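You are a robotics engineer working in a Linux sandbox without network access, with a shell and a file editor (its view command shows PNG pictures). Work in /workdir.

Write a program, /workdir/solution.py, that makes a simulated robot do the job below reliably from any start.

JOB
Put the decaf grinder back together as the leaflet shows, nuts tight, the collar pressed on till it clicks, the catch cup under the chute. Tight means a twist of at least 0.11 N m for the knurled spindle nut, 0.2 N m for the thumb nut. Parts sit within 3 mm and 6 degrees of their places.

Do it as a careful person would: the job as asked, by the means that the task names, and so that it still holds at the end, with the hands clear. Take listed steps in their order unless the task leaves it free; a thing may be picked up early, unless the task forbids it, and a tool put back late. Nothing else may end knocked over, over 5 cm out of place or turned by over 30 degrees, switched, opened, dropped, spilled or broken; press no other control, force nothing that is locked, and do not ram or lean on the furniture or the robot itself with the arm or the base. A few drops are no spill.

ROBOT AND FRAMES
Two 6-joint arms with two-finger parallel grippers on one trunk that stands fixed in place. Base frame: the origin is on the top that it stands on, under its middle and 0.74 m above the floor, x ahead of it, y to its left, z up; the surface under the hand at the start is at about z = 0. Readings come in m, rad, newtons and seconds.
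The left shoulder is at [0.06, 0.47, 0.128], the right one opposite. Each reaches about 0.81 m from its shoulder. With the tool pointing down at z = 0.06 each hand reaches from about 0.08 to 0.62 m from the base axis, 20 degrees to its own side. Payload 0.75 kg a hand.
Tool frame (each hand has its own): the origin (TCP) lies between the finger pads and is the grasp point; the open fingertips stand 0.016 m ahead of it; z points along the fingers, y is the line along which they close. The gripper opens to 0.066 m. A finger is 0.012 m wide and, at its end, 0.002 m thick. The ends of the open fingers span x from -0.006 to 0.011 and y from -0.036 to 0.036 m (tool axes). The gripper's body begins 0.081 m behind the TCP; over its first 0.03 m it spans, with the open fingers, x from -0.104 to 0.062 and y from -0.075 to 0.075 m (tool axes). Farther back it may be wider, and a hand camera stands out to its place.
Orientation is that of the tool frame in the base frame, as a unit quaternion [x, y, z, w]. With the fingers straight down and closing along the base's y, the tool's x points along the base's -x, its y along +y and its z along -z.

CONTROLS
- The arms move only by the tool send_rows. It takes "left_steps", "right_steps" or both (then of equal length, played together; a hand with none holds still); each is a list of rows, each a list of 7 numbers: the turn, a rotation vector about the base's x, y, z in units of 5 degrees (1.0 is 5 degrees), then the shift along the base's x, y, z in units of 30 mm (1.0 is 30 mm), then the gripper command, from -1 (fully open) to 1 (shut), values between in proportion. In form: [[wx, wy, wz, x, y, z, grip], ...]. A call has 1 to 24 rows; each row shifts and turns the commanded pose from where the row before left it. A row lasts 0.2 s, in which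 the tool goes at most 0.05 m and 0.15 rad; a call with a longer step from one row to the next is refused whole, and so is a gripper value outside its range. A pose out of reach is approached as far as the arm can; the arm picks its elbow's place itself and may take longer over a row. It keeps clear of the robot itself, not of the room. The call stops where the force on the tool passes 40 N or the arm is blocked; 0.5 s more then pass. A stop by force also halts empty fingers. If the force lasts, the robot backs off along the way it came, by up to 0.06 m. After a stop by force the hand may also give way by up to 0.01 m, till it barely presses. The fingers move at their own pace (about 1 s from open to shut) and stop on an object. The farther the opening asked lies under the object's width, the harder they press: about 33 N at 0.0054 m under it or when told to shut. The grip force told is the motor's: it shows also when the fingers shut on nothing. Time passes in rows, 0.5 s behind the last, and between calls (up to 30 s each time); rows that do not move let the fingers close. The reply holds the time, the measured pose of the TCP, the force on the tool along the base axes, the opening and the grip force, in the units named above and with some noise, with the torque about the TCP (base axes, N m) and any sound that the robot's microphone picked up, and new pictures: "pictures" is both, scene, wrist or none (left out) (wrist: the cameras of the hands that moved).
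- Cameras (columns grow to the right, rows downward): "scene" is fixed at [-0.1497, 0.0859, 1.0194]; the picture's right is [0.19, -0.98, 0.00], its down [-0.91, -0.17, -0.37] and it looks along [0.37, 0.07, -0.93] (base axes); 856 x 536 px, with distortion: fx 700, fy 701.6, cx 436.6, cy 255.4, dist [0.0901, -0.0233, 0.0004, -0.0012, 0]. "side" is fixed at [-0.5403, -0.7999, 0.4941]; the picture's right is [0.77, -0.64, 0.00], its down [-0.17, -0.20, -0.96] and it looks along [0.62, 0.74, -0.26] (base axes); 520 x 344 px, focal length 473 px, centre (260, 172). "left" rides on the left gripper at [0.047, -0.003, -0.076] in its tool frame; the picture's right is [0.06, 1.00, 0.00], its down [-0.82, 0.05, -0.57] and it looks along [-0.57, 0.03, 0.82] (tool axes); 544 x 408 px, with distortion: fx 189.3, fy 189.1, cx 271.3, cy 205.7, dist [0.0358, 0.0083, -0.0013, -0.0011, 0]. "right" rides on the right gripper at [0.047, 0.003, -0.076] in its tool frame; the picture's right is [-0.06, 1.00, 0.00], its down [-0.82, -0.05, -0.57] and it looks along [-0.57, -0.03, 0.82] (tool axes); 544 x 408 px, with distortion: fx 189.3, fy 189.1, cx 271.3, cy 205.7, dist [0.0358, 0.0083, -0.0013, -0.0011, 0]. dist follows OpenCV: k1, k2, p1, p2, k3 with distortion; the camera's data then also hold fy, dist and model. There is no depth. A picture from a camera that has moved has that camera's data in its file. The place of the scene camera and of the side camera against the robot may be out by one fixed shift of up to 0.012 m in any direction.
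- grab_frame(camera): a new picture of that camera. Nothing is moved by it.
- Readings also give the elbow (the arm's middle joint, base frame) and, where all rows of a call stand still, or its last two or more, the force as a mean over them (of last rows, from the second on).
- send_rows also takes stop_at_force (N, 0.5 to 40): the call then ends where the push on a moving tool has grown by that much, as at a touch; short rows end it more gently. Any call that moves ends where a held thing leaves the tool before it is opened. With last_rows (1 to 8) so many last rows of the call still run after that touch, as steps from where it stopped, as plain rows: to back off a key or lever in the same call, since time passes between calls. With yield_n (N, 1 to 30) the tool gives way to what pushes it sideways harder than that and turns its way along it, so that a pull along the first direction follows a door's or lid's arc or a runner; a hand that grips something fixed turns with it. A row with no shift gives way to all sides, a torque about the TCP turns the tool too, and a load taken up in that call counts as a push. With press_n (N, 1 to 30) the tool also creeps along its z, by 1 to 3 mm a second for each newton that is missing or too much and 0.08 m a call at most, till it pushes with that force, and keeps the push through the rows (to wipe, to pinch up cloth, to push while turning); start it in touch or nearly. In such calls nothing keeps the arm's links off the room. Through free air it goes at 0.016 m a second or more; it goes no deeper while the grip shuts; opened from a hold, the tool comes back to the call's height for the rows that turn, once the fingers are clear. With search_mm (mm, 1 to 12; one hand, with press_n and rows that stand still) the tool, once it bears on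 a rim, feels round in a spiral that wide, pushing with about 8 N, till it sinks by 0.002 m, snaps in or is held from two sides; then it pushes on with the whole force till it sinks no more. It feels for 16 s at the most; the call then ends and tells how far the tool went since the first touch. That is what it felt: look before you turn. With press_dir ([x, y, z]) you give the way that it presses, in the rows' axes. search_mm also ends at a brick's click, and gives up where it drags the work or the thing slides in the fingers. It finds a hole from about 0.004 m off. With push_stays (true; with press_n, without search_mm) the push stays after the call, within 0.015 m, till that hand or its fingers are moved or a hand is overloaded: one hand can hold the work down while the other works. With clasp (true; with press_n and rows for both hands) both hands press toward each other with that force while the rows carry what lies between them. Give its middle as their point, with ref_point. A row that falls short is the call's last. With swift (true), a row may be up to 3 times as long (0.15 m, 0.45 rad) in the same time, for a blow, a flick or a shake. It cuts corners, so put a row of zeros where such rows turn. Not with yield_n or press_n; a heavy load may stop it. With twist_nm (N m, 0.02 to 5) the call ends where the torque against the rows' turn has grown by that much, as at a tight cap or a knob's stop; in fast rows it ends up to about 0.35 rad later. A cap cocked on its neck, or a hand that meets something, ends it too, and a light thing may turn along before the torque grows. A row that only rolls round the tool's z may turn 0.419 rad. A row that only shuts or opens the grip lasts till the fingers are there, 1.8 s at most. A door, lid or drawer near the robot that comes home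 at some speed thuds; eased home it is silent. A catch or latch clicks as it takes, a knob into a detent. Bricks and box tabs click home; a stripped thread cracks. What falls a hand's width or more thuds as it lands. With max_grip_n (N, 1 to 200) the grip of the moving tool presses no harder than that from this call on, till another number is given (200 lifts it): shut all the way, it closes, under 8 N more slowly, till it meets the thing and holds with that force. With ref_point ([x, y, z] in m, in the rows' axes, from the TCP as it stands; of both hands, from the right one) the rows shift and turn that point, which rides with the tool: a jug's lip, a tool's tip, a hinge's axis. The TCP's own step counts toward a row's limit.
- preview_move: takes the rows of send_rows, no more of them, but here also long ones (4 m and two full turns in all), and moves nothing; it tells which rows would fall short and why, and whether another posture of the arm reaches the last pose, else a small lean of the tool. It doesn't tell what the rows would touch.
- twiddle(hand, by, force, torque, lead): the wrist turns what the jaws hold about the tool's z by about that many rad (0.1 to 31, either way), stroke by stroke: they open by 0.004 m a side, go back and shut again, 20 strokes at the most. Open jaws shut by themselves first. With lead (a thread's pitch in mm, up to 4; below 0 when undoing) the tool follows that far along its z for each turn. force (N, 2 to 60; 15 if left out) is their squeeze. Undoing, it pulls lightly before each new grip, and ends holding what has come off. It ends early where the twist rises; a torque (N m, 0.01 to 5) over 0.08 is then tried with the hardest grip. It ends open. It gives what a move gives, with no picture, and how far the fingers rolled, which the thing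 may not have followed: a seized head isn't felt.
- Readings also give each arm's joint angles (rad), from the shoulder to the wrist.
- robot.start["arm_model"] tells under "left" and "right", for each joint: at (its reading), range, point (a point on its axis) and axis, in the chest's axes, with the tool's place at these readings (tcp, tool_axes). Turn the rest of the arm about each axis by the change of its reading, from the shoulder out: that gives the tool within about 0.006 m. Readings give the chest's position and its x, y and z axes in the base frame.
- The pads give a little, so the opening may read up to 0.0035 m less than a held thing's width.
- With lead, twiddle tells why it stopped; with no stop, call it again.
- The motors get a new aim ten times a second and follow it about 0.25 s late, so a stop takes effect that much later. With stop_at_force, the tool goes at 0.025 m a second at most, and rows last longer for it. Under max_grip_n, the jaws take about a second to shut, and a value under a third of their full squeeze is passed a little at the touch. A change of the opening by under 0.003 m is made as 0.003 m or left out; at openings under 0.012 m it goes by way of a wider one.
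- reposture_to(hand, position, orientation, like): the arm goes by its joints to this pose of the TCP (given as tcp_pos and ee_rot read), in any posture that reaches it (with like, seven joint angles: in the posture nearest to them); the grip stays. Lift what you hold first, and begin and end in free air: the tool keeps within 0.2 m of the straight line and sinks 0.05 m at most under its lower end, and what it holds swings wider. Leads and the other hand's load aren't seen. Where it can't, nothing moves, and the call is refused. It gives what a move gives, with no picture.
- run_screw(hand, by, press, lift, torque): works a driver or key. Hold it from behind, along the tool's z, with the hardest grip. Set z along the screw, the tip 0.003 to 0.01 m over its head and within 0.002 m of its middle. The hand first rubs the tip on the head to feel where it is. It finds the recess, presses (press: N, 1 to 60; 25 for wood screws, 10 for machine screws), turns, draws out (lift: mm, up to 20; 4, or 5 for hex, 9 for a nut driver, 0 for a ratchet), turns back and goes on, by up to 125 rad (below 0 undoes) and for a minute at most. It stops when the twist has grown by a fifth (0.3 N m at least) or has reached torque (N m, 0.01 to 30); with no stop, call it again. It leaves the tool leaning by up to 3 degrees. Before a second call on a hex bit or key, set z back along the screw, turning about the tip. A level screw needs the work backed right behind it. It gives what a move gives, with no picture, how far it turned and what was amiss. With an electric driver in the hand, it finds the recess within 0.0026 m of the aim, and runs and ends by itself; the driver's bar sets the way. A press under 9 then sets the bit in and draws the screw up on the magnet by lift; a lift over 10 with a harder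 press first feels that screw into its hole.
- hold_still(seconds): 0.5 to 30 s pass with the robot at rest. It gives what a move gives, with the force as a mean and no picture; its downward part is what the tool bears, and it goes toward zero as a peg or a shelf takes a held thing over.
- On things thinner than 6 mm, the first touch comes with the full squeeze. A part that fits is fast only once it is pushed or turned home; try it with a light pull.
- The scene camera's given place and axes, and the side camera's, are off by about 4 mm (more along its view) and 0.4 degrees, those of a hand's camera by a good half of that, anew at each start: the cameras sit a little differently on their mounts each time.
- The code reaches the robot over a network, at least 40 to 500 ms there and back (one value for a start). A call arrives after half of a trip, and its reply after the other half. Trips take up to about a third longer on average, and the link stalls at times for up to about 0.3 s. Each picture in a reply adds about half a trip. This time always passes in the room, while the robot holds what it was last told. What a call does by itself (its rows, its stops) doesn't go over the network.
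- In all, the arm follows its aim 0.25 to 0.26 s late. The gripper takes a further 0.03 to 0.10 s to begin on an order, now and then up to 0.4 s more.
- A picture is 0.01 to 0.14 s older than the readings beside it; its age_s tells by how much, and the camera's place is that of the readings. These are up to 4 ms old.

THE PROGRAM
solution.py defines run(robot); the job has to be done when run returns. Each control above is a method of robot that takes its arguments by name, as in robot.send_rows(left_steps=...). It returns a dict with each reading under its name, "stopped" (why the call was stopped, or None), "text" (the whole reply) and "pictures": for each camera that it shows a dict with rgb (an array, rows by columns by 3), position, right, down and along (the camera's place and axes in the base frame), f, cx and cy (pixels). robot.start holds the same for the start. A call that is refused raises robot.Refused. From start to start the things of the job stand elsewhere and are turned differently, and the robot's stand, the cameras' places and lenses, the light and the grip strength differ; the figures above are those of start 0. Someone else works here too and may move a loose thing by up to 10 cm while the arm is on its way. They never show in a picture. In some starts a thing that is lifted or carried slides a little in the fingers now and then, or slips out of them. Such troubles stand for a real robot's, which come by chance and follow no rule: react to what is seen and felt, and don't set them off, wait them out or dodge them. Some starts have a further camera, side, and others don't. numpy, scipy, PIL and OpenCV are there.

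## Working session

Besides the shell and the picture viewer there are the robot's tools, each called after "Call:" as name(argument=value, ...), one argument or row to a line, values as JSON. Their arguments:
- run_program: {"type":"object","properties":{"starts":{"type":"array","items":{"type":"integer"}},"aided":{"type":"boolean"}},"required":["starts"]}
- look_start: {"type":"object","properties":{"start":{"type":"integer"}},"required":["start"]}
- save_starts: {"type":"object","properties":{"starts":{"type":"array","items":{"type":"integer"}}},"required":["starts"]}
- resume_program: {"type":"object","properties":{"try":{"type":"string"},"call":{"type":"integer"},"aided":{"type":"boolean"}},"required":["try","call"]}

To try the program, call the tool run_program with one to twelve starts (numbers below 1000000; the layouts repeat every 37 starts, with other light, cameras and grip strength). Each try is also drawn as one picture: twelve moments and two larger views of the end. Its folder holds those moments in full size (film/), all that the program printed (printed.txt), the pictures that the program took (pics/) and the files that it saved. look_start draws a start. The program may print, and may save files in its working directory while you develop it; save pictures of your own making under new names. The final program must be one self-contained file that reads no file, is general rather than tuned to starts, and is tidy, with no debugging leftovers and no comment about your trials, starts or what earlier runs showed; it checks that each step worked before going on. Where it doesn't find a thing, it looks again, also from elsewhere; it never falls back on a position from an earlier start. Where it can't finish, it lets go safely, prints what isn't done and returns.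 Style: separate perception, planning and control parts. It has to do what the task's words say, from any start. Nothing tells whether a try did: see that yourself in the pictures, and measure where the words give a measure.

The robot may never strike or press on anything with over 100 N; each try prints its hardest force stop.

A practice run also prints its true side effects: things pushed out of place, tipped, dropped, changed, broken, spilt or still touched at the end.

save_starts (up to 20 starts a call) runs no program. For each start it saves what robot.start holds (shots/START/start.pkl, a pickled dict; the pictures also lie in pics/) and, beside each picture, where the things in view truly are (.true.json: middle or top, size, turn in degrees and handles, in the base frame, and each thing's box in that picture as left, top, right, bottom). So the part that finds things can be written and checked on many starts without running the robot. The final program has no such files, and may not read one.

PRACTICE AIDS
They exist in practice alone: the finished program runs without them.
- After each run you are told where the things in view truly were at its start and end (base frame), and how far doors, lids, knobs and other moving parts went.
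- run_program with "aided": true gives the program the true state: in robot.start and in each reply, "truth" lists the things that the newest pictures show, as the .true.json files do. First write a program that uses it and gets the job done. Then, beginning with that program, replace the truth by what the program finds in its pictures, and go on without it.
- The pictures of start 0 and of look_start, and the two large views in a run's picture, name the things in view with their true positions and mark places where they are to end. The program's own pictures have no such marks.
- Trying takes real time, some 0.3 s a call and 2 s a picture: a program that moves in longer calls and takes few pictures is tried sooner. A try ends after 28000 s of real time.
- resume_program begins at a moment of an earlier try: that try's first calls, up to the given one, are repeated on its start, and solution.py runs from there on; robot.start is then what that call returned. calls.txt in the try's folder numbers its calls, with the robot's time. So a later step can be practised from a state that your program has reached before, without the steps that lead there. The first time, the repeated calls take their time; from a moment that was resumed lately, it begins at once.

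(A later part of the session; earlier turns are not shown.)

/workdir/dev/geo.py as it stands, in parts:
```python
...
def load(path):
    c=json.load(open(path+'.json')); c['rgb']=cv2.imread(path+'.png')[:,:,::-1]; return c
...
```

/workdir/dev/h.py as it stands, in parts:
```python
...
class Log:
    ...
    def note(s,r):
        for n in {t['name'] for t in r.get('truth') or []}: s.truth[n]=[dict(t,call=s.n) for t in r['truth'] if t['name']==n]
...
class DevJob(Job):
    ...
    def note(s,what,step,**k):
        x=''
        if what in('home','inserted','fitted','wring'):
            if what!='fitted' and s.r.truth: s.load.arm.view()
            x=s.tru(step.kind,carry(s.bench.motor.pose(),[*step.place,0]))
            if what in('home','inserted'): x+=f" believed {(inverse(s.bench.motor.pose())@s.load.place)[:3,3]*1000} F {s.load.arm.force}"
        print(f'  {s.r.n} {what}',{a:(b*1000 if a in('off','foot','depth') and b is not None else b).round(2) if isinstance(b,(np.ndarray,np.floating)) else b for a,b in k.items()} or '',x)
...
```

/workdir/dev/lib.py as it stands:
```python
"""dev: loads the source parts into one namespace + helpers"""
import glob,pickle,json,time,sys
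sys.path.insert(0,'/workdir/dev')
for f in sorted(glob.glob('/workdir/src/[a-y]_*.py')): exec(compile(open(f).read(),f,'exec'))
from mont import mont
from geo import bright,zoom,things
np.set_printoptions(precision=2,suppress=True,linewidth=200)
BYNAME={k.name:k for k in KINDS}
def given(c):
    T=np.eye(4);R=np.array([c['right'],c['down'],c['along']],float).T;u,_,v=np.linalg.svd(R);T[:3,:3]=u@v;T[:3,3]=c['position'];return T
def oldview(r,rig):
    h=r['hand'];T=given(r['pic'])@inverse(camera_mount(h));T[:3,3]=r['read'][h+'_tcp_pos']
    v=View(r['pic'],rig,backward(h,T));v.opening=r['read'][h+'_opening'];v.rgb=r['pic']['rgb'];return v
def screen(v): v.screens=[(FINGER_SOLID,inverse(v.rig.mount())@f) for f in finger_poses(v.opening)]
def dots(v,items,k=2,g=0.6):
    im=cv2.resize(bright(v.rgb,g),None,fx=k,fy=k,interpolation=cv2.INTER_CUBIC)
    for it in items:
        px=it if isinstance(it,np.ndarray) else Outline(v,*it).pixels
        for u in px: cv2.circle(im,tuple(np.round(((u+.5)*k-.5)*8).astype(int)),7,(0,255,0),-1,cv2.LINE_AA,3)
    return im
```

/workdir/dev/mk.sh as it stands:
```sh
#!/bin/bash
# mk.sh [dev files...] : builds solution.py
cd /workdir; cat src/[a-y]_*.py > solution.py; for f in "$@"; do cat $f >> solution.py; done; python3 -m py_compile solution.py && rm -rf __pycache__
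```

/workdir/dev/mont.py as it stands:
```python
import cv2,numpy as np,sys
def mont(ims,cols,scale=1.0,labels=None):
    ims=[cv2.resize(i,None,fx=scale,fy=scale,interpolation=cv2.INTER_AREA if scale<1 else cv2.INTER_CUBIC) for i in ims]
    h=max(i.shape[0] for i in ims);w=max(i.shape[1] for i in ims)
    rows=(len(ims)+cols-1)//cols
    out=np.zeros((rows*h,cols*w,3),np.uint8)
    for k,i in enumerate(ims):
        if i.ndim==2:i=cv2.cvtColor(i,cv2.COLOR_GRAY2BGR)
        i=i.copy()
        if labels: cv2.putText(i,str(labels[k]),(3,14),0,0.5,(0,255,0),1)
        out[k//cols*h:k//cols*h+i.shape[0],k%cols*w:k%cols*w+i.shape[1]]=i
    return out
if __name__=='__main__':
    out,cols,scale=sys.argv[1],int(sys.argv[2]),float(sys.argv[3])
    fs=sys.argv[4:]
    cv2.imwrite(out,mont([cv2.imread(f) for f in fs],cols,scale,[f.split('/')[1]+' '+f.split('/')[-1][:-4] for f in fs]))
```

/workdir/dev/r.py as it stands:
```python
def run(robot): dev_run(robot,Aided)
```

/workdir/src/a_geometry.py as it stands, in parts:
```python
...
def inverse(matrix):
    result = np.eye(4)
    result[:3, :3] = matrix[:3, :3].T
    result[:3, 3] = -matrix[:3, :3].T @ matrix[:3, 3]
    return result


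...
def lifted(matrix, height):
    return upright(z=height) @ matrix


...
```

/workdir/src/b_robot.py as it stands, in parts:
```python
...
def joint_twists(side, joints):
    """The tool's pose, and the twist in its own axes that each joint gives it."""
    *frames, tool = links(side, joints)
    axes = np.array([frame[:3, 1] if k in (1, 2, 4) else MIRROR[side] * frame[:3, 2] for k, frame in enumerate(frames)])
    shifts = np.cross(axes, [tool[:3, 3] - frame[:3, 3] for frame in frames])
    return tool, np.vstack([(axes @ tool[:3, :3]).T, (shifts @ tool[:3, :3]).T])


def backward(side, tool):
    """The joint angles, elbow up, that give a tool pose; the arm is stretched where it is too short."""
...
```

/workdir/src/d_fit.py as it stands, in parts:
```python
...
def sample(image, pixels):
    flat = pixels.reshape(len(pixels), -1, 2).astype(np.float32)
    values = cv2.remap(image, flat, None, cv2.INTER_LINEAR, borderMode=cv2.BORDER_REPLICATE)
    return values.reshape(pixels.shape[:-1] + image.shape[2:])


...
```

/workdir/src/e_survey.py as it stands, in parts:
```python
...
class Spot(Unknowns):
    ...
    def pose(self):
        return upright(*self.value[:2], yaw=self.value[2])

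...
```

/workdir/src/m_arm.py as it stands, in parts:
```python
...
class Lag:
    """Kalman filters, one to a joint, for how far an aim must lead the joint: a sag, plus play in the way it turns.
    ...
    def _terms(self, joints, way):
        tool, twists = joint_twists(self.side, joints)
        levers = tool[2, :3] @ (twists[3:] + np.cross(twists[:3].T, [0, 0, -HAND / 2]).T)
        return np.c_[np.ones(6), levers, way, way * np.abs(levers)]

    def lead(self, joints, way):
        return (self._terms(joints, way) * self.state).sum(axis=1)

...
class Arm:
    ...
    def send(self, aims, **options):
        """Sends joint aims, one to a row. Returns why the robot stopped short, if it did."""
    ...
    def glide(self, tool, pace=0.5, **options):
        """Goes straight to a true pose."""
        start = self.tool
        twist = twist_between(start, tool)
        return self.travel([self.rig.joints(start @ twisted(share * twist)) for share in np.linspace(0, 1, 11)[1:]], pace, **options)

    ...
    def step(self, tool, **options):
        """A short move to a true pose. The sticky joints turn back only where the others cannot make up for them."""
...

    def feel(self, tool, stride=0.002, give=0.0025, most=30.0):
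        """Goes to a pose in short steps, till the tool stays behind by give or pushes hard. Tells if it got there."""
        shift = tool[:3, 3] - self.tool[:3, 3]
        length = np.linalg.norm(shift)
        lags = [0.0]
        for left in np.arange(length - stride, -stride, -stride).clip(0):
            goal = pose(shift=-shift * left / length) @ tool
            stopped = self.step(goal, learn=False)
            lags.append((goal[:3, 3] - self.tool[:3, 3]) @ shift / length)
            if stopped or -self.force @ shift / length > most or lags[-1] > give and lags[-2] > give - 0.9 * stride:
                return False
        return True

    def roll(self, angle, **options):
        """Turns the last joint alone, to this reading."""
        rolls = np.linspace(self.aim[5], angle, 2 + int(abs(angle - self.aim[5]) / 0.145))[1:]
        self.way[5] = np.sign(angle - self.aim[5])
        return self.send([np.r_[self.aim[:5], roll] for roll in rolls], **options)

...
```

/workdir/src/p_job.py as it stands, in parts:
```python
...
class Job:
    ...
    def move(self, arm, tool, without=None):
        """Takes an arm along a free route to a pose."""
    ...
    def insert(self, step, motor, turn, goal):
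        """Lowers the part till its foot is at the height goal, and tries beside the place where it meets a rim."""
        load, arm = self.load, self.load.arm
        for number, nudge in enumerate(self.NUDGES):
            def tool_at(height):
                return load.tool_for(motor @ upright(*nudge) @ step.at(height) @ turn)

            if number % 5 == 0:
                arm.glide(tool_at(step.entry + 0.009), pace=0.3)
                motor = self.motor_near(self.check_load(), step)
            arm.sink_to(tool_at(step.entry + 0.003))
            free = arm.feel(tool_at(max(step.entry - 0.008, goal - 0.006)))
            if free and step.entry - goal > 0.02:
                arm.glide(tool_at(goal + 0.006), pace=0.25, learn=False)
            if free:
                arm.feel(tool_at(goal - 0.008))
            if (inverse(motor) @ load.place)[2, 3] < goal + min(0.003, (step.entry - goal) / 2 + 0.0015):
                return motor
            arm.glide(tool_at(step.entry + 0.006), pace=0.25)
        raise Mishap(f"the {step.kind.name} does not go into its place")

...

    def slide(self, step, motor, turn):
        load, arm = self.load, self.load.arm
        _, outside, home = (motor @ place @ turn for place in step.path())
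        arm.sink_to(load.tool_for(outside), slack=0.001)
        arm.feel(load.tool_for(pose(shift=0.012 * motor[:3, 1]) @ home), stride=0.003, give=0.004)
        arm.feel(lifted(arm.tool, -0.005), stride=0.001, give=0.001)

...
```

```bash
cd /workdir; python3 - <<'E'
p='src/m_arm.py';s=open(p).read()
a=s.index("    def feel(");b=s.index("    def roll(")
s=s[:a]+'''    def creep(self, shift, stride):
        """Shifts the aim in short steps and trims nothing, so that what the tool meets can guide it.

        Yields after each step how far the tool has stayed behind; ends early if the robot stops the move.
        """
        start, joints, aim, length = self.tool, self.joints, self.aim, np.linalg.norm(shift)
        change = self.rig.joints(pose(shift=shift) @ start) - joints
        moving = (change * self.way > 0) | (np.abs(change) > 0.003)
        aim, self.way = aim - self.lag.lead(joints, self.way), np.where(moving, np.sign(change), self.way)
        for share in np.linspace(0, 1, 1 + int(np.ceil(length / stride - 0.01)))[1:]:
            goal = joints + moving * (self.rig.joints(pose(shift=share * shift) @ start) - joints)
            if self.send([aim + goal - joints + self.lag.lead(goal, self.way)]):
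                return
            yield share * length - (self.tool - start)[:3, 3] @ shift / length

    def feel(self, tool, stride=0.002, give=0.003):
        """Creeps to the place of a pose, till the tool stays behind by give. Tells whether it got there."""
        lags = [0.0]
        for lag in self.creep((tool - self.tool)[:3, 3], stride):
            lags.append(lag)
            if lag > give and lags[-2] > give - 0.9 * stride:
                return False
        return not self.reply["stopped"] and len(lags) > 1

'''+s[b:]
open(p,'w').write(s)
p='src/p_job.py';s=open(p).read()
a=s.index("        load, arm = self.load, self.load.arm\n        arm.sounds.clear()");b=s.index("    def slide(")
s=s[:a]+'''        load, arm = self.load, self.load.arm
        arm.sounds.clear()
        for lag in arm.creep(np.array([0, 0, -0.03]), 0.0015):
            self.note("press", step, depth=np.float64(lag), force=arm.force, foot=(inverse(motor) @ load.place)[2, 3], sounds=arm.sounds)
            if arm.sounds or arm.force[2] > 33:
                break

'''+s[b:]
s=s.replace('''            free = arm.feel(tool_at(max(step.entry - 0.008, goal - 0.006)))
            if free and step.entry - goal > 0.02:
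                arm.glide(tool_at(goal + 0.006), pace=0.25, learn=False)
            if free:
                arm.feel(tool_at(goal - 0.008))
''','''            def down_to(height):
                return lifted(arm.tool, height - (inverse(motor) @ load.place)[2, 3])

            free = arm.feel(down_to(max(step.entry - 0.008, goal - 0.006)))
            if free and step.entry - goal > 0.02:
                arm.glide(down_to(goal + 0.006), pace=0.25, learn=False)
            if free:
                arm.feel(down_to(goal - 0.008))
            self.note("try", step, nudge=number, free=free, foot=(inverse(motor) @ load.place)[2, 3], force=arm.force)
''')
open(p,'w').write(s)
E
dev/mk.sh dev/h.py dev/r.py
```

```text
(no output)
```

Call:
run_program(
  starts=[0],
  aided=true,
)

```text
start 0: the program ran to its end; ended at 1181 s after 777 calls; force stops 0; side effects: none; picture: runs/024_start0/film.png
truly, at the start (base frame, m): grinder motor middle [0.324, 0.17, 0.078], turned -90.0 degrees; brass bearing middle [0.136, 0.265, 0.004], turned 5.0 degrees; sweeper middle [0.182, 0.249, 0.005], turned 85.0 degrees; cone burr middle [0.268, 0.407, 0.01], turned 144.0 degrees; red bush middle [0.441, 0.303, 0.005], turned -165.0 degrees; burr housing middle [0.357, 0.524, 0.017], turned -1.0 degrees; ring burr middle [0.306, -0.034, 0.014], turned -81.0 degrees; bean hopper middle [0.339, -0.202, 0.038], turned -71.0 degrees; knobbed lid middle [0.155, 0.011, 0.014], turned 133.0 degrees; catch cup middle [0.16, 0.108, 0.029], turned 67.0 degrees; knurled spindle nut middle [0.148, 0.356, 0.006], turned -105.0 degrees; thumb nut middle [0.385, 0.299, 0.007], turned 158.0 degrees; thumb nut middle [0.16, -0.089, 0.007], turned 51.0 degrees; grind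 collar middle [0.437, -0.084, 0.015], turned -80.0 degrees; grinder leaflet middle [0.575, 0.284, 0.133], turned -90.0 degrees
truly, at the end (base frame, m): grinder motor middle [0.309, 0.175, 0.078], turned -87.0 degrees; cone burr middle [0.34, 0.177, 0.127], turned 124.0 degrees; red bush middle [0.34, 0.177, 0.141], turned -114.0 degrees; burr housing middle [0.34, 0.177, 0.117], turned -87.0 degrees; ring burr middle [0.34, 0.177, 0.128], turned -72.0 degrees; bean hopper middle [0.259, -0.049, 0.038], turned -56.0 degrees; knobbed lid middle [0.155, 0.011, 0.014], turned 133.0 degrees; catch cup middle [0.16, 0.108, 0.029], turned 67.0 degrees; knurled spindle nut middle [0.34, 0.177, 0.153], turned -86.0 degrees; thumb nut middle [0.336, 0.243, 0.115], turned 104.0 degrees; thumb nut middle [0.344, 0.111, 0.115], turned 60.0 degrees; grind collar middle [0.34, 0.177, 0.141], turned -71.0 degrees; tap handle middle [0.285, -0.43, 0.07], turned 90.0 degrees; tap handle middle [0.225, -0.43, 0.07], turned 90.0 degrees; tap handle middle [0.345, -0.43, 0.07], turned 90.0 degrees; grinder leaflet middle [0.575, 0.284, 0.133], turned -90.0 degrees
 fall short: row 1, 2 (row 1: joint 6 at its end (1 is at the shoulder); short by 0.167 m and 0.89 rad; no clear posture reaches the last pose from here)
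   preview: left hand would fall short: row 1, 2 (row 1: the arm would meet the other arm; short by 0.112 m and 0.227 rad; no clear posture reaches the last pose from here)
   preview: left hand would fall short: row 1, 2 (row 1: joint 6 at its end (1 is at the shoulder); short by 0.137 m and 0.663 rad; no clear posture reaches the last pose from here; it does with the tool turned b
   preview: left hand would fall short: row 1, 2 (row 1: the arm would meet the other arm; short by 0.112 m and 0.279 rad; no clear posture reaches the last pose from here)
   preview: left hand would fall short: row 1, 2 (row 1: the arm would meet the other arm; short by 0.113 m and 0.489 rad; no clear posture reaches the last pose from here; it does with the tool turned by [-0.524
   preview: left hand would fall short: row 1, 2 (row 1: the arm would meet the other arm; short by 0.075 m and 0.14 rad; no clear posture reaches the last pose from here; it does with the tool turned by [-0.105,
   preview: left hand would fall short: row 1, 2 (row 1: the arm would meet the other arm; short by 0.093 m and 0.227 rad; no clear posture reaches the last pose from here; it does with the tool turned by [-0.244
   preview: left hand would fall short: row 1, 2 (row 1: the arm would meet the other arm; short by 0.072 m and 0.105 rad; no clear posture reaches the last pose from here; it does with the tool turned by [-0.349
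   preview: left hand would fall short: row 1, 2 (row 1: the arm would meet the other arm; short by 0.106 m and 0.314 rad; no clear posture reaches the last pose from here; it does with the tool turned by [-0.349
time.time()-s.t0:.0f}s');s.mark(STEPS.index(step));super().fit(step)
                                                                                                                           ~~~~~~~~~~~^^^^^^
  File "solution.py", line 1599, in fit
    return self.attempt(step)
           ~~~~~~~~~~~~^^^^^^
  File "solution.py", line 1611, in attempt
    plan = self.fetch(step)
  File "solution.py", line 1481, in fetch
    plan = self.approach(step, thing)
  File "solution.py", line 1401, in approach
    plan = self.choose(step, thing)
  File "solution.py", line 1395, in choose
    raise Stuck(f"no hand can get at the {thing.kind.name}")
<run_path>.Stuck: no hand can get at the bean hopper

calls 777 real 1574s
```

```bash
cd /workdir; grep -v preview runs/024_start0/printed.txt | sed 's/np.float32//g; s/np.float64//g; s/array//g' | cut -c1-200 | head -230
```

```text
== brass bearing call 17 real 19s
Trying again: the brass bearing is not where it was seen.
  25 plan left cost 1.2 yaw -1.31 tilt 0.0 None at [147.52 201.12  87.27] [[0.146, 0.2, 0.004]]
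  33 load ((0.83), (0.7), ([ 9.69,  1.58,  0.01, -0.21,  0.65,  0.94])) -> [ 0.78  0.07  0.   -0.09  0.12 -0.01] 0.0204
  35 load ((0.84), (10.4), ([-71.98, -12.81,   0.02,  -0.19,   0.68,   1.63])) -> [-9.84 -1.77  0.   -0.03  0.32  0.02] 0.0204
  37 load ((0.83), (8.7), ([-60.99, -11.37,   0.07,  -0.31,   0.6 ,   1.35])) -> [ 0.37 -0.18  0.02 -0.09 -0.09 -0.02] 0.0204
  52 try {'nudge': 0, 'free': True, 'foot': (99.94), 'force': ([ 3.7, -3. , 16.9])} 
  53 home  true local [ 0. 31.] z [0.1, 0.108] tilt 0 yaw 26.0 (age 0) believed [ 0.56 30.44 99.62] F [ 3.7 -3.  16.9]
  56 fitted {'off': ([-1.17, -1.66,  4.98]), 'quality': (0.7)} true local [ 0. 31.] z [0.1, 0.108] tilt 0 yaw 26.0 (age 0)
== sweeper call 56 real 53s
  59 plan left cost 0.9 yaw 4.63 tilt 0.0 None at [182.89 249.62 -86.  ] [[0.182, 0.249, 0.005]]
  68 load ((0.86), (2.1), ([ 1.68, -0.65,  0.7 , -0.12,  1.05,  1.96])) -> [ 0.82 -0.09  0.79 -0.09  0.16  0.12] 0.033
  70 load ((0.7), (5.0), ([-10.26,   4.27,   2.54,  -0.15,   1.37,   2.65])) -> [-4.74  1.27  1.54 -0.03  0.05  0.04] 0.033
  72 load ((0.64), (11.7), ([46.95,  2.33,  2.65, -0.14,  1.58,  2.05])) -> [21.54 -0.53 -0.39  0.01  0.17 -0.13] 0.033
  88 try {'nudge': 0, 'free': True, 'foot': (107.81), 'force': ([ 4. , -2.1, 16.8])} 
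  89 home  true local [ 0. 31.] z [0.108, 0.117] tilt 0 yaw 135.0 (age 0) believed [  0.46  30.67 107.78] F [ 4.  -2.1 16.8]
  92 fitted {'off': ([-0.3 , -0.63,  2.09]), 'quality': (0.56)} true local [ 0. 31.] z [0.108, 0.117] tilt 0 yaw 135.0 (age 0)
== cone burr call 92 real 89s
  95 plan left cost 1.0 yaw -0.26 tilt 0.0 None at [ 268.67  406.41 2513.27] [[0.268, 0.407, 0.01]]
  105 load ((0.85), (1.4), ([  4.06, -12.54,  -0.56,   0.84,   0.45,   1.25])) -> [ 0.52 -2.27 -0.18  0.11  0.09  0.04] 0.034
  107 load ((0.77), (0.8), ([ 1.58, -3.74,  0.1 ,  0.6 ,  0.35,  1.18])) -> [-0.37  2.07  0.22 -0.08 -0.    0.04] 0.034
  109 load ((0.69), (0.9), ([  4.73, -13.32,  -0.28,   0.68,   0.4 ,   0.96])) -> [ 0.49 -1.92 -0.13  0.03  0.01 -0.04] 0.034
  128 try {'nudge': 0, 'free': True, 'foot': (117.27), 'force': ([ 3.8, -2.2, 15.2])} 
  129 home  true local [ 0. 31.] z [0.117, 0.137] tilt 0 yaw 120.0 (age 0) believed [  0.73  30.5  117.16] F [ 3.8 -2.2 15.2]
  132 fitted {'off': None, 'quality': (0.3)} true local [ 0. 31.] z [0.117, 0.137] tilt 0 yaw 120.0 (age 0)
== red bush call 132 real 127s
  135 plan left cost 2.7 yaw -1.57 tilt 0.2 None at [  441.39   302.22 -2879.79] [[0.441, 0.303, 0.005]]
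  150 load ((0.87), (2.9), ([23.73, -8.6 ,  8.98,  0.47,  1.56, -1.36])) -> [ 2.39 -1.9   4.72  0.13  0.28  0.16] 0.0163
  152 load ((0.82), (1.7), ([-4.44, -2.44, 14.34,  0.4 ,  0.99, -0.9 ])) -> [-4.62  0.85  1.5   0.04 -0.07 -0.04] 0.0163
  154 load ((0.75), (2.4), ([-0.71,  0.64, -1.8 ,  0.48,  1.48, -1.49])) -> [ 0.55  1.82 -7.31 -0.02  0.05 -0.02] 0.0163
  161 try {'nudge': 0, 'free': False, 'foot': (154.04), 'force': ([ 1.9, -1.2, 14.1])} 
  169 try {'nudge': 1, 'free': False, 'foot': (153.82), 'force': ([ 1.8, -1.2, 15.2])} 
  177 try {'nudge': 2, 'free': False, 'foot': (153.42), 'force': ([ 1. , -1.1, 15. ])} 
  194 try {'nudge': 3, 'free': True, 'foot': (137.0), 'force': ([-0.3, -0.1, 15.7])} 
  195 home  true local [ 0. 32.] z [0.137, 0.146] tilt 1 yaw -118.0 (age 0) believed [  0.54  31.   136.29] F [-0.3 -0.1 15.7]
  198 fitted {'off': ([ 0.8 ,  0.13, -0.76]), 'quality': (0.52)} true local [ 0. 31.] z [0.137, 0.146] tilt 0 yaw -118.0 (age 0)
== knurled spindle nut call 198 real 201s
  202 plan left cost 1.5 yaw -1.05 tilt 0.0 None at [  149.24   356.31 -1832.6 ] [[0.148, 0.356, 0.006]]
  214 load ((0.69), (6.0), ([-19.07,  19.17,  -0.04,   0.95,   0.91,  -3.16])) -> [-3.67  3.81 -0.03  0.05 -0.01 -0.31] 0.0196
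  216 load ((0.47), (3.1), ([-7.38,  7.93, -0.17, -0.04, -0.18, -1.41])) -> [ 2.9  -2.7  -0.04 -0.29 -0.33 -0.15] 0.0196
  218 load ((0.39), (3.4), ([-16.8 ,  17.5 ,  -0.22,  -0.52,  -0.6 ,  -0.47])) -> [-0.61  0.67 -0.01 -0.04  0.02  0.04] 0.0196
  226 try {'nudge': 0, 'free': False, 'foot': (153.38), 'force': ([ 2. , -2.6, 16.6])} 
  227 inserted  true local [ 0. 31.] z [0.154, 0.166] tilt 0 yaw -89.0 (age 0) believed [  0.51  30.4  153.12] F [ 2.  -2.6 16.6]
  228 stroke {'turned': (2.7), 'twist': (-0.06), 'stopped': None} 
  239 stroke {'turned': (8.08), 'twist': (-0.07), 'stopped': None} 
  249 stroke {'turned': (13.46), 'twist': (-0.05), 'stopped': None} 
  256 stroke {'turned': (18.85), 'twist': (-0.04), 'stopped': None} 
  264 stroke {'turned': (24.25), 'twist': (-0.04), 'stopped': None} 
  271 stroke {'turned': (29.64), 'twist': (-0.05), 'stopped': None} 
  281 stroke {'turned': (35.03), 'twist': (-0.03), 'stopped': None} 
   call 288 {'stopped in row 19 (left hand)': 'the torque grew by the amount asked; the commanded pose is now the measured one'} stopped in row 19 (left hand): the torque grew by the amount asked; the
  289 stroke {'turned': (37.56), 'twist': (-0.01), 'stopped': 'stopped in row 19 (left hand): the torque grew by the amount asked; the commanded pose is now the measured one'} 
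  298 wring {'twists': ([0.09, 0.1 , 0.14, 0.16, 0.13, 0.17, 0.18, 0.28])} true local [ 0. 31.] z [0.147, 0.159] tilt 0 yaw -90.0 (age 0)
  299 home  true local [ 0. 31.] z [0.147, 0.159] tilt 0 yaw -90.0 (age 0) believed [ -0.12  30.72 149.65] F [ 0.1 -2.   1.4]
  302 fitted {'off': ([ 0.6 , -0.36, -1.16]), 'quality': (0.72)} true local [ 0. 31.] z [0.147, 0.159] tilt 0 yaw -89.0 (age 0)
== burr housing call 302 real 480s
  305 plan left cost 0.1 yaw 0.28 tilt 0.0 None at [357.52 523.47 -24.46] [[0.357, 0.524, 0.017]]
  314 load ((0.73), (0.9), ([ 8.71, -0.03,  5.84,  0.11,  0.06, -0.11])) -> [ 1.76 -1.2   5.95  0.06  0.06  0.01] 0.057
  316 load ((0.7), (1.9), ([10.55,  2.35,  4.05, -0.21,  0.23,  0.07])) -> [ 0.54  1.87 -1.81 -0.2   0.16 -0.04] 0.057
  318 load ((0.72), (1.7), ([ 9.85,  2.76,  2.9 , -0.27,  0.17,  0.06])) -> [-0.39  0.6  -1.17 -0.05 -0.05 -0.03] 0.057
  335 try {'nudge': 0, 'free': True, 'foot': (99.66), 'force': ([ 3.8, -3. , 15.3])} 
  336 home  true local [ 0. 31.] z [0.1, 0.134] tilt 0 yaw -90.0 (age 0) believed [ 0.14 31.41 99.28] F [ 3.8 -3.  15.3]
  339 fitted {'off': ([-0.76,  0.27,  0.58]), 'quality': (0.67)} true local [ 0. 31.] z [0.1, 0.134] tilt 0 yaw -90.0 (age 0)
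== thumb nut call 339 real 522s
  347 plan left cost 5.2 yaw 1.31 tilt -0.6 [0.4  0.39] at [ 385.66  298.44 2757.62] [[0.385, 0.299, 0.007], [0.16, -0.089, 0.007]]
  361 load ((1.0), (1.4), ([33.46,  1.23,  3.83, -0.07,  0.18,  0.65])) -> [ 3.23 -1.4   2.47 -0.02 -0.09  0.07] 0.0247
  363 load ((1.0), (1.1), ([-12.91, -15.64,  19.54,   0.17,  -0.49,   0.71])) -> [-3.17 -7.33  9.65  0.11 -0.12 -0.01] 0.0247
  375 plan left cost 0.9 yaw -0.26 tilt 0.0 None at [ 395.46  383.89 2754.62] [[0.394, 0.384, 0.007], [0.16, -0.089, 0.007]]
  384 load ((0.73), (14.7), ([  6.27, -65.21,   0.13,   0.14,   0.09,   0.85])) -> [  1.44 -16.55   0.03  -0.43  -0.02   0.45] 0.0236
  386 load ((0.98), (13.4), ([-10.15,  68.68,   0.16,  -1.55,  -0.09,   0.13])) -> [-4.07 28.28  0.05 -0.19 -0.05 -0.02] 0.0236
  388 load ((0.91), (13.6), ([-9.64, 71.86,  0.08, -1.41, -0.11,  0.39])) -> [ 0.45  1.04 -0.03  0.02  0.01  0.01] 0.0236
  396 try {'nudge': 0, 'free': False, 'foot': (116.43), 'force': ([ 0.2, -0.4, 16.8])} 
  397 inserted  true local [-66.  30.] z [0.115, 0.129] tilt 0 yaw 112.0 (age 0) believed [-66.59  31.1  116.29] F [ 0.2 -0.4 16.8]
  398 stroke {'turned': (2.17), 'twist': (-0.07), 'stopped': None} 
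  410 stroke {'turned': (7.56), 'twist': (-0.07), 'stopped': None} 
  419 stroke {'turned': (12.96), 'twist': (-0.08), 'stopped': None} 
  427 stroke {'turned': (18.36), 'twist': (-0.06), 'stopped': None} 
  435 stroke {'turned': (23.75), 'twist': (-0.11), 'stopped': None} 
   call 441 {'stopped in row 13 (left hand)': 'the torque grew by the amount asked; the commanded pose is now the measured one'} stopped in row 13 (left hand): the torque grew by the amount asked; the
  442 stroke {'turned': (25.32), 'twist': (-0.01), 'stopped': 'stopped in row 13 (left hand): the torque grew by the amount asked; the commanded pose is now the measured one'} 
  468 wring {'twists': ([ 0.01,  0.06,  0.06, -0.02,  0.04,  0.08,  0.05,  0.05,  0.04,  0.05,  0.05,  0.02,  0.05,  0.03,  0.07,  0.03,  0.03,  0.03,  0.02, -0.01,  0.04, -0.  ,  0.01, -0.03,  0.01])
  477 stroke {'turned': (30.73), 'twist': (-0.03), 'stopped': None} 
  487 stroke {'turned': (36.11), 'twist': (-0.08), 'stopped': None} 
   call 493 {'stopped in row 9 (left hand)': 'the torque grew by the amount asked; the commanded pose is now the measured one'} stopped in row 9 (left hand): the torque grew by the amount asked; the c
  494 stroke {'turned': (37.15), 'twist': (-0.0), 'stopped': 'stopped in row 9 (left hand): the torque grew by the amount asked; the commanded pose is now the measured one'} 
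  506 wring {'twists': ([ 0.13,  0.1 ,  0.09,  0.02, -0.01,  0.09,  0.13,  0.18,  0.27,  0.33,  0.41])} true local [-65.5  31.8] z [0.108, 0.122] tilt 0 yaw 105.0 (age 0)
  507 home  true local [-65.5  31.8] z [0.108, 0.122] tilt 0 yaw 105.0 (age 0) believed [-66.38  34.11 111.51] F [-4.3  2.3 -2.5]
  510 fitted {'off': ([ 1.14, -1.11,  3.81]), 'quality': (0.95)} true local [-65.5  31.8] z [0.108, 0.122] tilt 0 yaw 105.0 (age 0)
== thumb nut call 510 real 1014s
  513 plan left cost 0.9 yaw -1.31 tilt 0.0 None at [161.29 -88.64 890.12] [[0.339, 0.246, 0.115], [0.16, -0.089, 0.007]]
  522 load ((0.63), (11.3), ([ 41.99, -29.38,   1.01,  -0.72,  -0.9 ,  -1.84])) -> [11.81 -8.11  0.28 -0.25 -0.22  0.09] 0.0248
  524 load ((0.85), (7.2), ([-43.37,  29.83,  -1.44,  -0.73,  -0.8 ,  -0.4 ])) -> [-20.9   13.95  -0.71   0.02   0.     0.08] 0.0248
  526 load ((0.81), (10.1), ([ 38.12, -28.29,  -0.36,  -0.71,  -0.9 ,  -1.66])) -> [ 20.01 -13.79   0.44  -0.02  -0.05  -0.04] 0.0248
  539 try {'nudge': 0, 'free': False, 'foot': (116.58), 'force': ([ 4.1, -4. , 15. ])} 
  540 inserted  true local [66.9 30.3] z [0.115, 0.129] tilt 0 yaw 71.0 (age 0) believed [ 67.15  31.82 116.21] F [ 4.1 -4.  15. ]
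  541 stroke {'turned': (2.5), 'twist': (-0.04), 'stopped': None} 
  550 stroke {'turned': (7.88), 'twist': (-0.07), 'stopped': None} 
  559 stroke {'turned': (13.28), 'twist': (-0.03), 'stopped': None} 
  567 stroke {'turned': (18.68), 'twist': (-0.03), 'stopped': None} 
  575 stroke {'turned': (24.07), 'twist': (-0.04), 'stopped': None} 
  582 stroke {'turned': (29.46), 'twist': (-0.04), 'stopped': None} 
  590 stroke {'turned': (34.85), 'twist': (0.0), 'stopped': None} 
   call 597 {'stopped in row 23 (left hand)': 'the torque grew by the amount asked; the commanded pose is now the measured one'} stopped in row 23 (left hand): the torque grew by the amount asked; the
  598 stroke {'turned': (38.02), 'twist': (0.04), 'stopped': 'stopped in row 23 (left hand): the torque grew by the amount asked; the commanded pose is now the measured one'} 
   call 614 {'stopped in row 1 (left hand)': 'the held thing left the tool; the commanded pose is now the measured one'} stopped in row 1 (left hand): the held thing left the tool; the commanded pose 
  625 wring {'twists': ([ 0.18,  0.23,  0.27,  0.28,  0.29,  0.15,  0.05,  0.03,  0.05,  0.14,  0.25,  0.09,  0.3 ,  0.2 , -0.18, -0.07, -0.04, -0.04, -0.04, -0.04, -0.06, -0.04, -0.04, -0.05, -0.03])
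  626 home  true local [66.3 30.5] z [0.108, 0.122] tilt 0 yaw 60.0 (age 0) believed [ 50.61  39.39 108.99] F [ 0.4 -0.2 -0.5]
  629 fitted {'off': ([-0.7 ,  0.6 ,  0.79]), 'quality': (0.9)} true local [66.3 30.5] z [0.108, 0.122] tilt 0 yaw 60.0 (age 0)
== ring burr call 629 real 1391s
  632 plan left cost 0.5 yaw -1.05 tilt 0.0 None at [  306.82   -33.63 -1413.72] [[0.306, -0.034, 0.014]]
  641 load ((0.76), (0.5), ([ 4.49, -0.75, -0.11,  0.23,  0.1 , -0.33])) -> [ 1.39 -0.99 -0.02  0.07  0.08  0.01] 0.0478
  643 load ((0.77), (0.3), ([ 3.89, -4.01, -0.06,  0.13,  0.01, -0.18])) -> [-0.17 -0.92  0.01 -0.03 -0.07 -0.03] 0.0478
  645 load ((0.79), (0.3), ([ 2.09, -3.26, -0.02,  0.37,  0.07, -0.45])) -> [-0.34 -0.25  0.01  0.12  0.    0.04] 0.0478
  660 try {'nudge': 0, 'free': True, 'foot': (116.99), 'force': ([ 2.2, -2.4, 15.7])} 
  661 home  true local [ 0.1 30.1] z [0.116, 0.145] tilt 0 yaw -72.0 (age 0) believed [ -0.12  30.8  117.24] F [ 2.2 -2.4 15.7]
  664 fitted {'off': ([-0.4 , -0.63, -4.09]), 'quality': (0.67)} true local [ 0.1 30.1] z [0.114, 0.142] tilt 0 yaw -72.0 (age 0)
== grind collar call 664 real 1445s
  667 plan left cost 2.8 yaw -1.05 tilt 0.4 None at [  438.72   -84.26 -1396.26] [[0.437, -0.084, 0.015]]
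  681 load ((0.66), (1.6), ([ 12.28,   6.45, -31.06,   0.9 ,   0.54,  -0.72])) -> [  8.68   2.14 -19.66   0.19   0.26   0.14] 0.0508
  683 load ((0.67), (3.2), ([ 14.16,  -3.75, -26.98,   1.56,   0.69,  -1.12])) -> [ 0.23 -6.16  4.42  0.28  0.02  0.06] 0.0508
  685 load ((0.66), (1.3), ([ 13.14,   1.65, -29.07,   0.87,   0.54,  -0.72])) -> [ 0.21  4.19 -3.78 -0.27 -0.   -0.1 ] 0.0508
  698 try {'nudge': 0, 'free': True, 'foot': (127.46), 'force': ([-0.3,  2.5, 10.8])} 
  699 press {'depth': (1.02), 'force': ([-0.4,  4.1, 14.9]), 'foot': (126.98), 'sounds': []} 
  700 press {'depth': (2.3), 'force': ([-0.3,  3.8, 17.6]), 'foot': (126.77), 'sounds': []} 
  701 press {'depth': (3.82), 'force': ([-3. ,  3.7, 18.7]), 'foot': (126.79), 'sounds': []} 
  702 press {'depth': (5.23), 'force': ([-3.3,  4.8, 19.6]), 'foot': (126.72), 'sounds': []} 
   call 703 {'heard': 'snap'} None
  703 press {'depth': (5.51), 'force': ([-3.8,  7.2, 20.8]), 'foot': (125.5), 'sounds': []} 
  704 press {'depth': (6.53), 'force': ([-4.6,  6.9, 21.1]), 'foot': (125.02), 'sounds': []} 
  705 press {'depth': (7.54), 'force': ([-4.4,  5.9, 22.1]), 'foot': (124.55), 'sounds': []} 
  706 press {'depth': (8.94), 'force': ([-4.7,  5.8, 24.5]), 'foot': (124.46), 'sounds': []} 
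  707 press {'depth': (10.34), 'force': ([-5.4,  7.3, 26.1]), 'foot': (124.36), 'sounds': []} 
  708 press {'depth': (11.77), 'force': ([-7.4,  8.6, 29. ]), 'foot': (124.3), 'sounds': []} 
  709 press {'depth': (13.18), 'force': ([-7.5, 10.1, 31.5]), 'foot': (124.23), 'sounds': []} 
  710 press {'depth': (14.59), 'force': ([-8.8, 11.4, 33. ]), 'foot': (124.16), 'sounds': []} 
  711 press {'depth': (16.09), 'force': ([-10.1,  12.7,  34.6]), 'foot': (124.17), 'sounds': []} 
  712 home  true local [-0.4 31.1] z [0.125, 0.157] tilt 1 yaw -70.0 (age 0) believed [  2.2   33.29 123.95] F [-10.1  12.7  34.6]
  715 fitted {'off': ([-0.8 ,  0.26, -0.1 ]), 'quality': (0.7)} true local [-0.4 31.1] z [0.126, 0.156] tilt 0 yaw -71.0 (age 0)
== bean hopper call 715 real 1532s
  727 plan right cost 1.1 yaw 0.79 tilt 0.0 [ 0.26 -0.05] at [  338.66  -203.94 -1239.18] [[0.339, -0.202, 0.038]]
  741 load ((0.87), (1.0), ([-4.88,  2.58,  1.11, -0.1 , -0.54,  0.28])) -> [-4.02  0.44  0.37 -0.12 -0.41 -0.04] 0.0568
  743 load ((0.82), (1.1), ([-5.82,  1.98,  1.08, -0.04, -0.63,  0.34])) -> [-0.73 -0.45 -0.02  0.04 -0.06 -0.  ] 0.0568
time.time()-s.t0:.0f}s');s.mark(STEPS.index(step));super().fit(step)
                                                                                                                           ~~~~~~~~~~~^^^^^^
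  File "solution.py", line 1599, in fit
    return self.attempt(step)
           ~~~~~~~~~~~~^^^^^^
  File "solution.py", line 1611, in attempt
    plan = self.fetch(step)
  File "solution.py", line 1481, in fetch
    plan = self.approach(step, thing)
  File "solution.py", line 1401, in approach
    plan = self.choose(step, thing)
  File "solution.py", line 1395, in choose
    raise Stuck(f"no hand can get at the {thing.kind.name}")
<run_path>.Stuck: no hand can get at the bean hopper

calls 777 real 1574s
```

View /workdir/runs/024_start0/film.png

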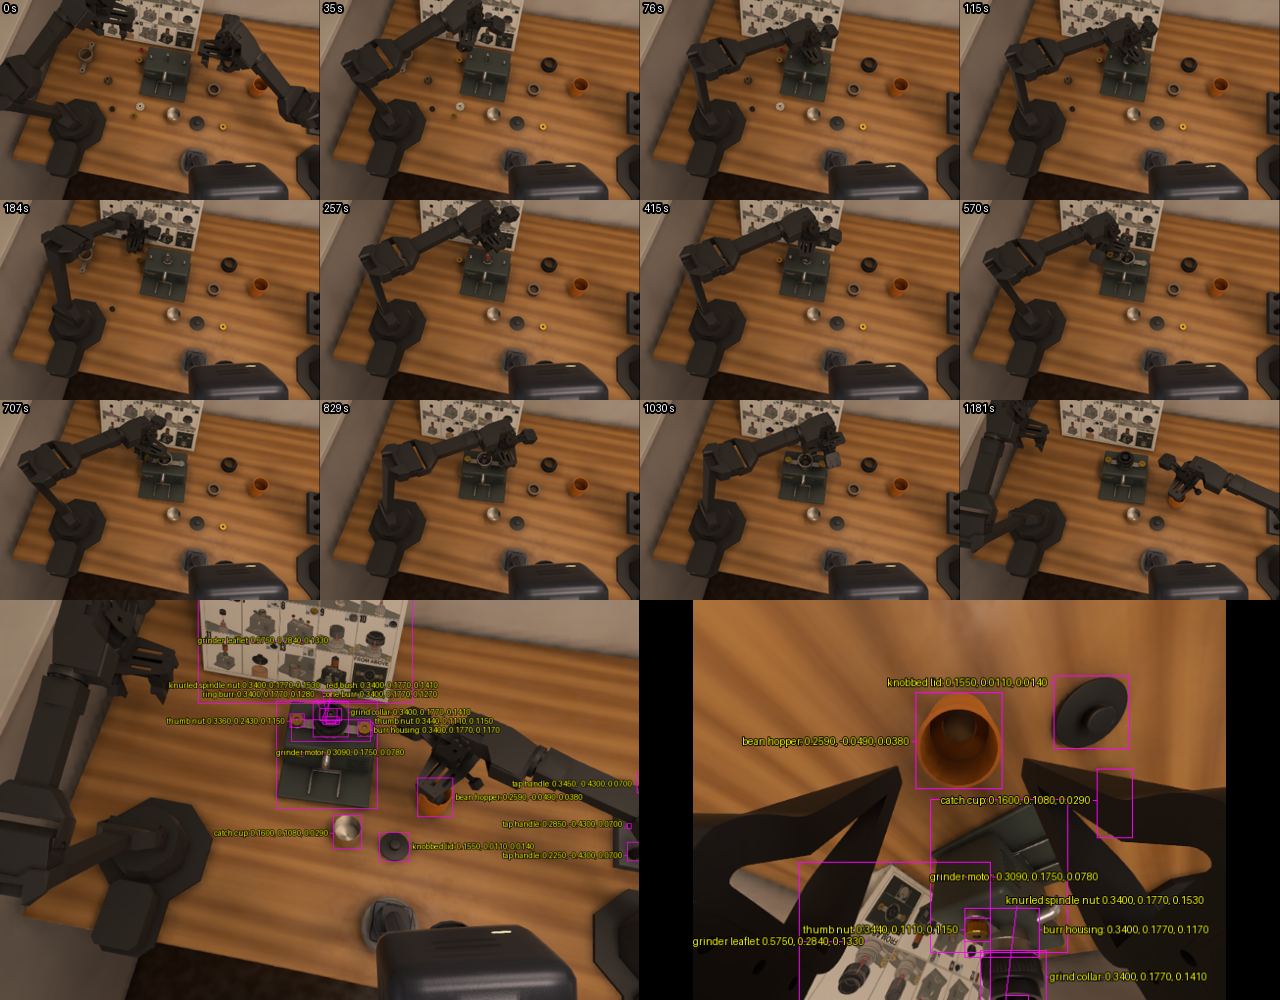

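```bash
cd /workdir; cat > dev/k1.py <<'E'
from lib import *
D=pickle.load(open('/workdir/runs/024_start0/rec.pkl','rb'))
X=[];Y=[];W=[];L=[];N=[]
for n,k,kw,r in D['trace']:
    if 'lag' in r and r['lag']['side']=='left' and not r['stopped'] and k=='send_rows':
        l=r['lag'];T,J=joint_twists('left',l['q']);R=T[:3,:3]
        w=np.r_[R.T@r['left_wrist_torque'],R.T@r['left_wrist_force']]
        X.append(l['aim']-l['q']);Y.append(-J.T@w);W.append(l['way']);N.append(n)
        L.append(Lag('left')._terms(l['q'],l['way'])[:,1])
X,Y,W,L=map(np.array,(X,Y,W,L))
np.set_printoptions(precision=3)
for j in range(6):
    A=np.c_[X[:,j],np.ones(len(X)),L[:,j]];c,*_=np.linalg.lstsq(A,Y[:,j],rcond=None);e=Y[:,j]-A@c
    A2=np.c_[Y[:,j],np.ones(len(X)),L[:,j]];c2,*_=np.linalg.lstsq(A2,X[:,j],rcond=None)
    print(j,'K',c,'res',e.std().round(3),'std',Y[:,j].std().round(3),' inv K',round(1/c2[0],1))
# press
P=[(r['left_tcp_pos'],r['left_wrist_force'],r['left_wrist_torque'],r['left_ee_rot'],kw) for n,k,kw,r in D['trace'] if 699<=n<=711]
def st(p):
    T=pose(Rotation.from_quat(p[3]).as_rotvec(),p[0]);q=backward('left',T);T,J=joint_twists('left',q);R=T[:3,:3];return T,q,-J.T@np.r_[R.T@p[2],R.T@p[1]]
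a,b=st(P[0]),st(P[-1]);sh=sum(np.array(p[4]['left_steps'])[:,3:6].sum(0)*.03 for p in P[1:]);print(sh)
dq=backward('left',pose(shift=sh)@a[0])-b[1];print('dlead',dq,'dtau',b[2]-a[2],(b[2]-a[2])/dq)
print([ (n,r.get('heard')) for n,k,kw,r in D['trace'] if 'heard' in r])
E
python3 dev/k1.py; grep -n "snap" runs/024_start0/calls.txt | head -3 | cut -c1-300
```

```text
0 K [29.105  0.043  0.   ] res 0.268 std 0.29  inv K 194.3
1 K [33.383  0.355 -0.429] res 1.063 std 1.201  inv K 163.9
2 K [136.115  -2.24  -12.824] res 1.785 std 2.14  inv K 448.8
3 K [ 3.119 -0.003 -2.76 ] res 0.175 std 0.178  inv K 597.9
4 K [-16.663   0.102  -4.199] res 1.388 std 1.393  inv K -2950.2
5 K [1.542 0.002 0.   ] res 0.031 std 0.032  inv K 23.9
[ 0.     0.    -0.018]
dlead [ 0.002  0.027  0.014 -0.004 -0.014  0.006] dtau [-0.412  8.146  3.599 -0.012 -0.92   0.135] [-168.042  296.251  256.158    2.639   64.344   23.516]
[(703, 'snap')]
```

```bash
cd /workdir; cat > dev/k2.py <<'E'
from lib import *
D=pickle.load(open('/workdir/runs/024_start0/rec.pkl','rb'))
ks={}
for n,k,kw,r in D['trace']:
    for a in r: ks.setdefault(a,(n,r[a]))
for a,v in ks.items():
    if a!='lag':print(a,str(v)[:100])
for n,k,kw,r in D['trace']:
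    if 494<=n<=507 or 598<=n<=615:
        if 'left_tcp_pos' in r:print(n,k,r['t'],np.array(r['left_tcp_pos'])*1000,r['left_joint angles'][6],r['left_wrist_torque'],r['left_wrist_force'],r['left_opening'],r['left_grip_force'])
E
python3 dev/k2.py; sed -n '700,706p' runs/024_start0/calls.txt | cut -c1-250
```

```text
stopped (1, None)
t (1, 0.8)
left_tcp_pos (1, [0.2627, 0.3263, 0.3704])
left_ee_rot (1, [0.0, 1.0, 0.003, -0.003])
left_wrist_force (1, [1.0, -0.9, 1.7])
left_wrist_torque (1, [0.0, -0.01, 0.01])
left_opening (1, 0.066)
left_grip_force (1, 0.0)
left_joint angles (1, [0.618, -0.251, 0.0, 1.349, 0.0, 2.053, 0.616])
left_elbow (1, [0.046, 0.48, 0.4331])
right_tcp_pos (1, [0.2894, -0.0153, 0.2565])
right_ee_rot (1, [0.0, 1.0, 0.0, 0.001])
right_wrist_force (1, [-1.3, -3.4, -0.9])
right_wrist_torque (1, [0.2, -0.17, -0.04])
right_opening (1, 0.066)
right_grip_force (1, 0.0)
right_joint angles (1, [1.103, 0.789, 0.0, 0.222, 0.0, 2.131, 1.103])
right_elbow (1, [0.1747, -0.2419, 0.297])
chest position (1, [-0.0001, 0.0001, 0.1279])
chest axes (1, [[1.0, 0.0, 0.0], [0.0, 1.0, 0.0], [0.0, 0.0, 1.0]])
right joints allow a turn about the tool's z of (2, [2.967, -2.967])
left joints allow a turn about the tool's z of (4, [2.967, -2.967])
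taken (5, '')
every row is in reach (18, '')
left_mean force (31, [0.13, -1.58, 8.34])
right_mean force (31, [1.06, 0.79, 0.31])
left hand would fall short (199, "row 2 (row 2: the arm would meet the robot's body; short by 0.026 m and 0.0 rad; no clear pos
stopped in row 19 (left hand) (288, 'the torque grew by the amount asked; the commanded pose is now the measured one')
stopped in row 13 (left hand) (441, 'the torque grew by the amount asked; the commanded pose is now the measured one')
stopped in row 9 (left hand) (493, 'the torque grew by the amount asked; the commanded pose is now the measured one')
stopped in row 23 (left hand) (597, 'the torque grew by the amount asked; the commanded pose is now the measured one')
stopped in row 1 (left hand) (614, 'the held thing left the tool; the commanded pose is now the measured one')
heard (703, 'snap')
494 reposture_to 782.9 [338.5 249.4 129.7] 1.702 [0.16, 0.27, -0.01] [5.3, -3.5, 3.9] 0.0248 33.7
495 send_rows 783.7 [338.6 249.4 129.7] 1.681 [0.21, 0.3, 0.18] [1.7, -2.2, 0.6] 0.0248 33.2
496 send_rows 784.5 [338.7 249.4 129.7] 1.635 [0.08, 0.23, 0.15] [-1.1, 1.7, -0.3] 0.0248 33.3
497 send_rows 785.4 [338.8 249.4 129.8] 1.585 [0.06, 0.2, 0.14] [-0.7, 1.4, 0.0] 0.0247 33.0
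498 send_rows 786.2 [338.9 249.5 129.8] 1.531 [0.13, 0.29, 0.07] [2.3, -0.7, -0.2] 0.0245 32.9
499 send_rows 787.0 [339.  249.6 130. ] 1.48 [0.09, 0.24, 0.04] [1.6, -0.6, -0.3] 0.0241 33.0
500 send_rows 787.8 [338.9 249.3 130. ] 1.436 [-0.08, 0.0, 0.15] [-0.2, -0.2, -0.2] 0.024 32.7
501 send_rows 788.6 [338.7 249.  129.9] 1.391 [0.02, -0.04, 0.19] [1.9, -1.4, 0.7] 0.0238 32.8
502 send_rows 789.5 [338.6 249.  129.9] 1.34 [0.09, 0.08, 0.23] [-0.2, -0.9, 0.5] 0.0238 32.9
503 send_rows 790.3 [338.6 248.8 129.9] 1.292 [0.13, 0.09, 0.32] [-0.9, -1.4, 0.9] 0.0238 32.8
504 send_rows 791.1 [338.5 248.6 129.9] 1.248 [0.09, -0.02, 0.39] [-0.4, -1.1, -0.1] 0.0238 33.1
505 send_rows 792.0 [338.3 248.5 130. ] 1.21 [-0.27, -0.2, 0.49] [-4.3, 2.3, -2.5] 0.024 33.4
598 reposture_to 1002.8 [346.3 118.6 127. ] -0.443 [0.07, 0.26, -0.04] [1.6, -1.9, -0.1] 0.0238 33.2
599 send_rows 1003.6 [346.4 118.7 127.1] -0.503 [-0.21, -0.26, 0.25] [-4.6, 5.2, -7.7] 0.0238 32.6
600 send_rows 1004.4 [346.5 118.9 127.1] -0.555 [-0.14, -0.24, 0.3] [-5.4, 5.2, -7.8] 0.0238 33.4
601 send_rows 1005.3 [346.6 119.  127.1] -0.593 [-0.09, -0.06, 0.34] [-1.4, 0.6, -1.7] 0.0238 33.3
602 send_rows 1006.1 [346.7 119.5 127.4] -0.648 [-0.16, -0.03, 0.35] [-0.2, -0.4, -0.6] 0.024 33.0
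603 send_rows 1006.9 [346.8 119.9 127.4] -0.696 [0.03, -0.18, 0.35] [-0.5, 0.8, 1.0] 0.024 32.7
604 send_rows 1007.7 [347.2 120.6 127. ] -0.759 [-0.1, -0.05, 0.22] [3.8, -1.1, 4.9] 0.0236 32.6
605 send_rows 1008.5 [347.6 121.1 127.4] -0.815 [-0.13, -0.2, 0.11] [-3.4, 4.4, -2.9] 0.0235 33.2
606 send_rows 1009.4 [348.1 121.6 127.3] -0.869 [-0.11, -0.25, 0.09] [-0.6, 3.6, 0.0] 0.0231 32.6
607 send_rows 1010.2 [348.5 122.1 127.4] -0.916 [-0.05, 0.03, 0.11] [-0.6, 6.3, -3.1] 0.0228 33.4
608 send_rows 1011.0 [349.  122.6 127.4] -0.963 [-0.12, 0.0, 0.21] [-0.8, 5.7, -2.0] 0.0224 33.1
609 send_rows 1011.9 [349.6 123.2 127.4] -1.009 [-0.03, 0.1, 0.31] [1.5, 3.4, -1.8] 0.0224 33.2
610 send_rows 1012.7 [350.2 123.7 127.4] -1.07 [0.2, 0.32, 0.14] [-1.8, 7.4, -5.9] 0.0221 32.8
611 send_rows 1013.5 [350.6 123.9 127.4] -1.107 [0.07, 0.19, 0.36] [-0.3, 4.2, -1.9] 0.0223 32.8
612 send_rows 1014.3 [351.4 124.1 127.4] -1.162 [0.17, 0.23, 0.26] [1.9, 4.9, -3.9] 0.0219 33.1
613 send_rows 1015.2 [352.6 124.6 127.2] -1.237 [0.18, 0.23, -0.12] [5.2, 2.5, -2.6] 0.0207 33.1
614 send_rows 1016.7 [355.1 129.  127.6] -1.274 [-0.16, -0.14, 0.0] [-1.4, 1.1, -0.1] 0.0 24.5
615 reposture_to 1017.5 [355.2 129.5 128.3] -1.267 [-0.14, -0.05, -0.01] [-3.3, 4.2, -2.6] 0.0 24.5
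700 1109.7 s send_rows
701 1110.6 s send_rows
702 1111.4 s send_rows
703 1112.2 s send_rows
704 1113.0 s send_rows
705 1113.9 s send_rows
706 1114.7 s send_rows
```

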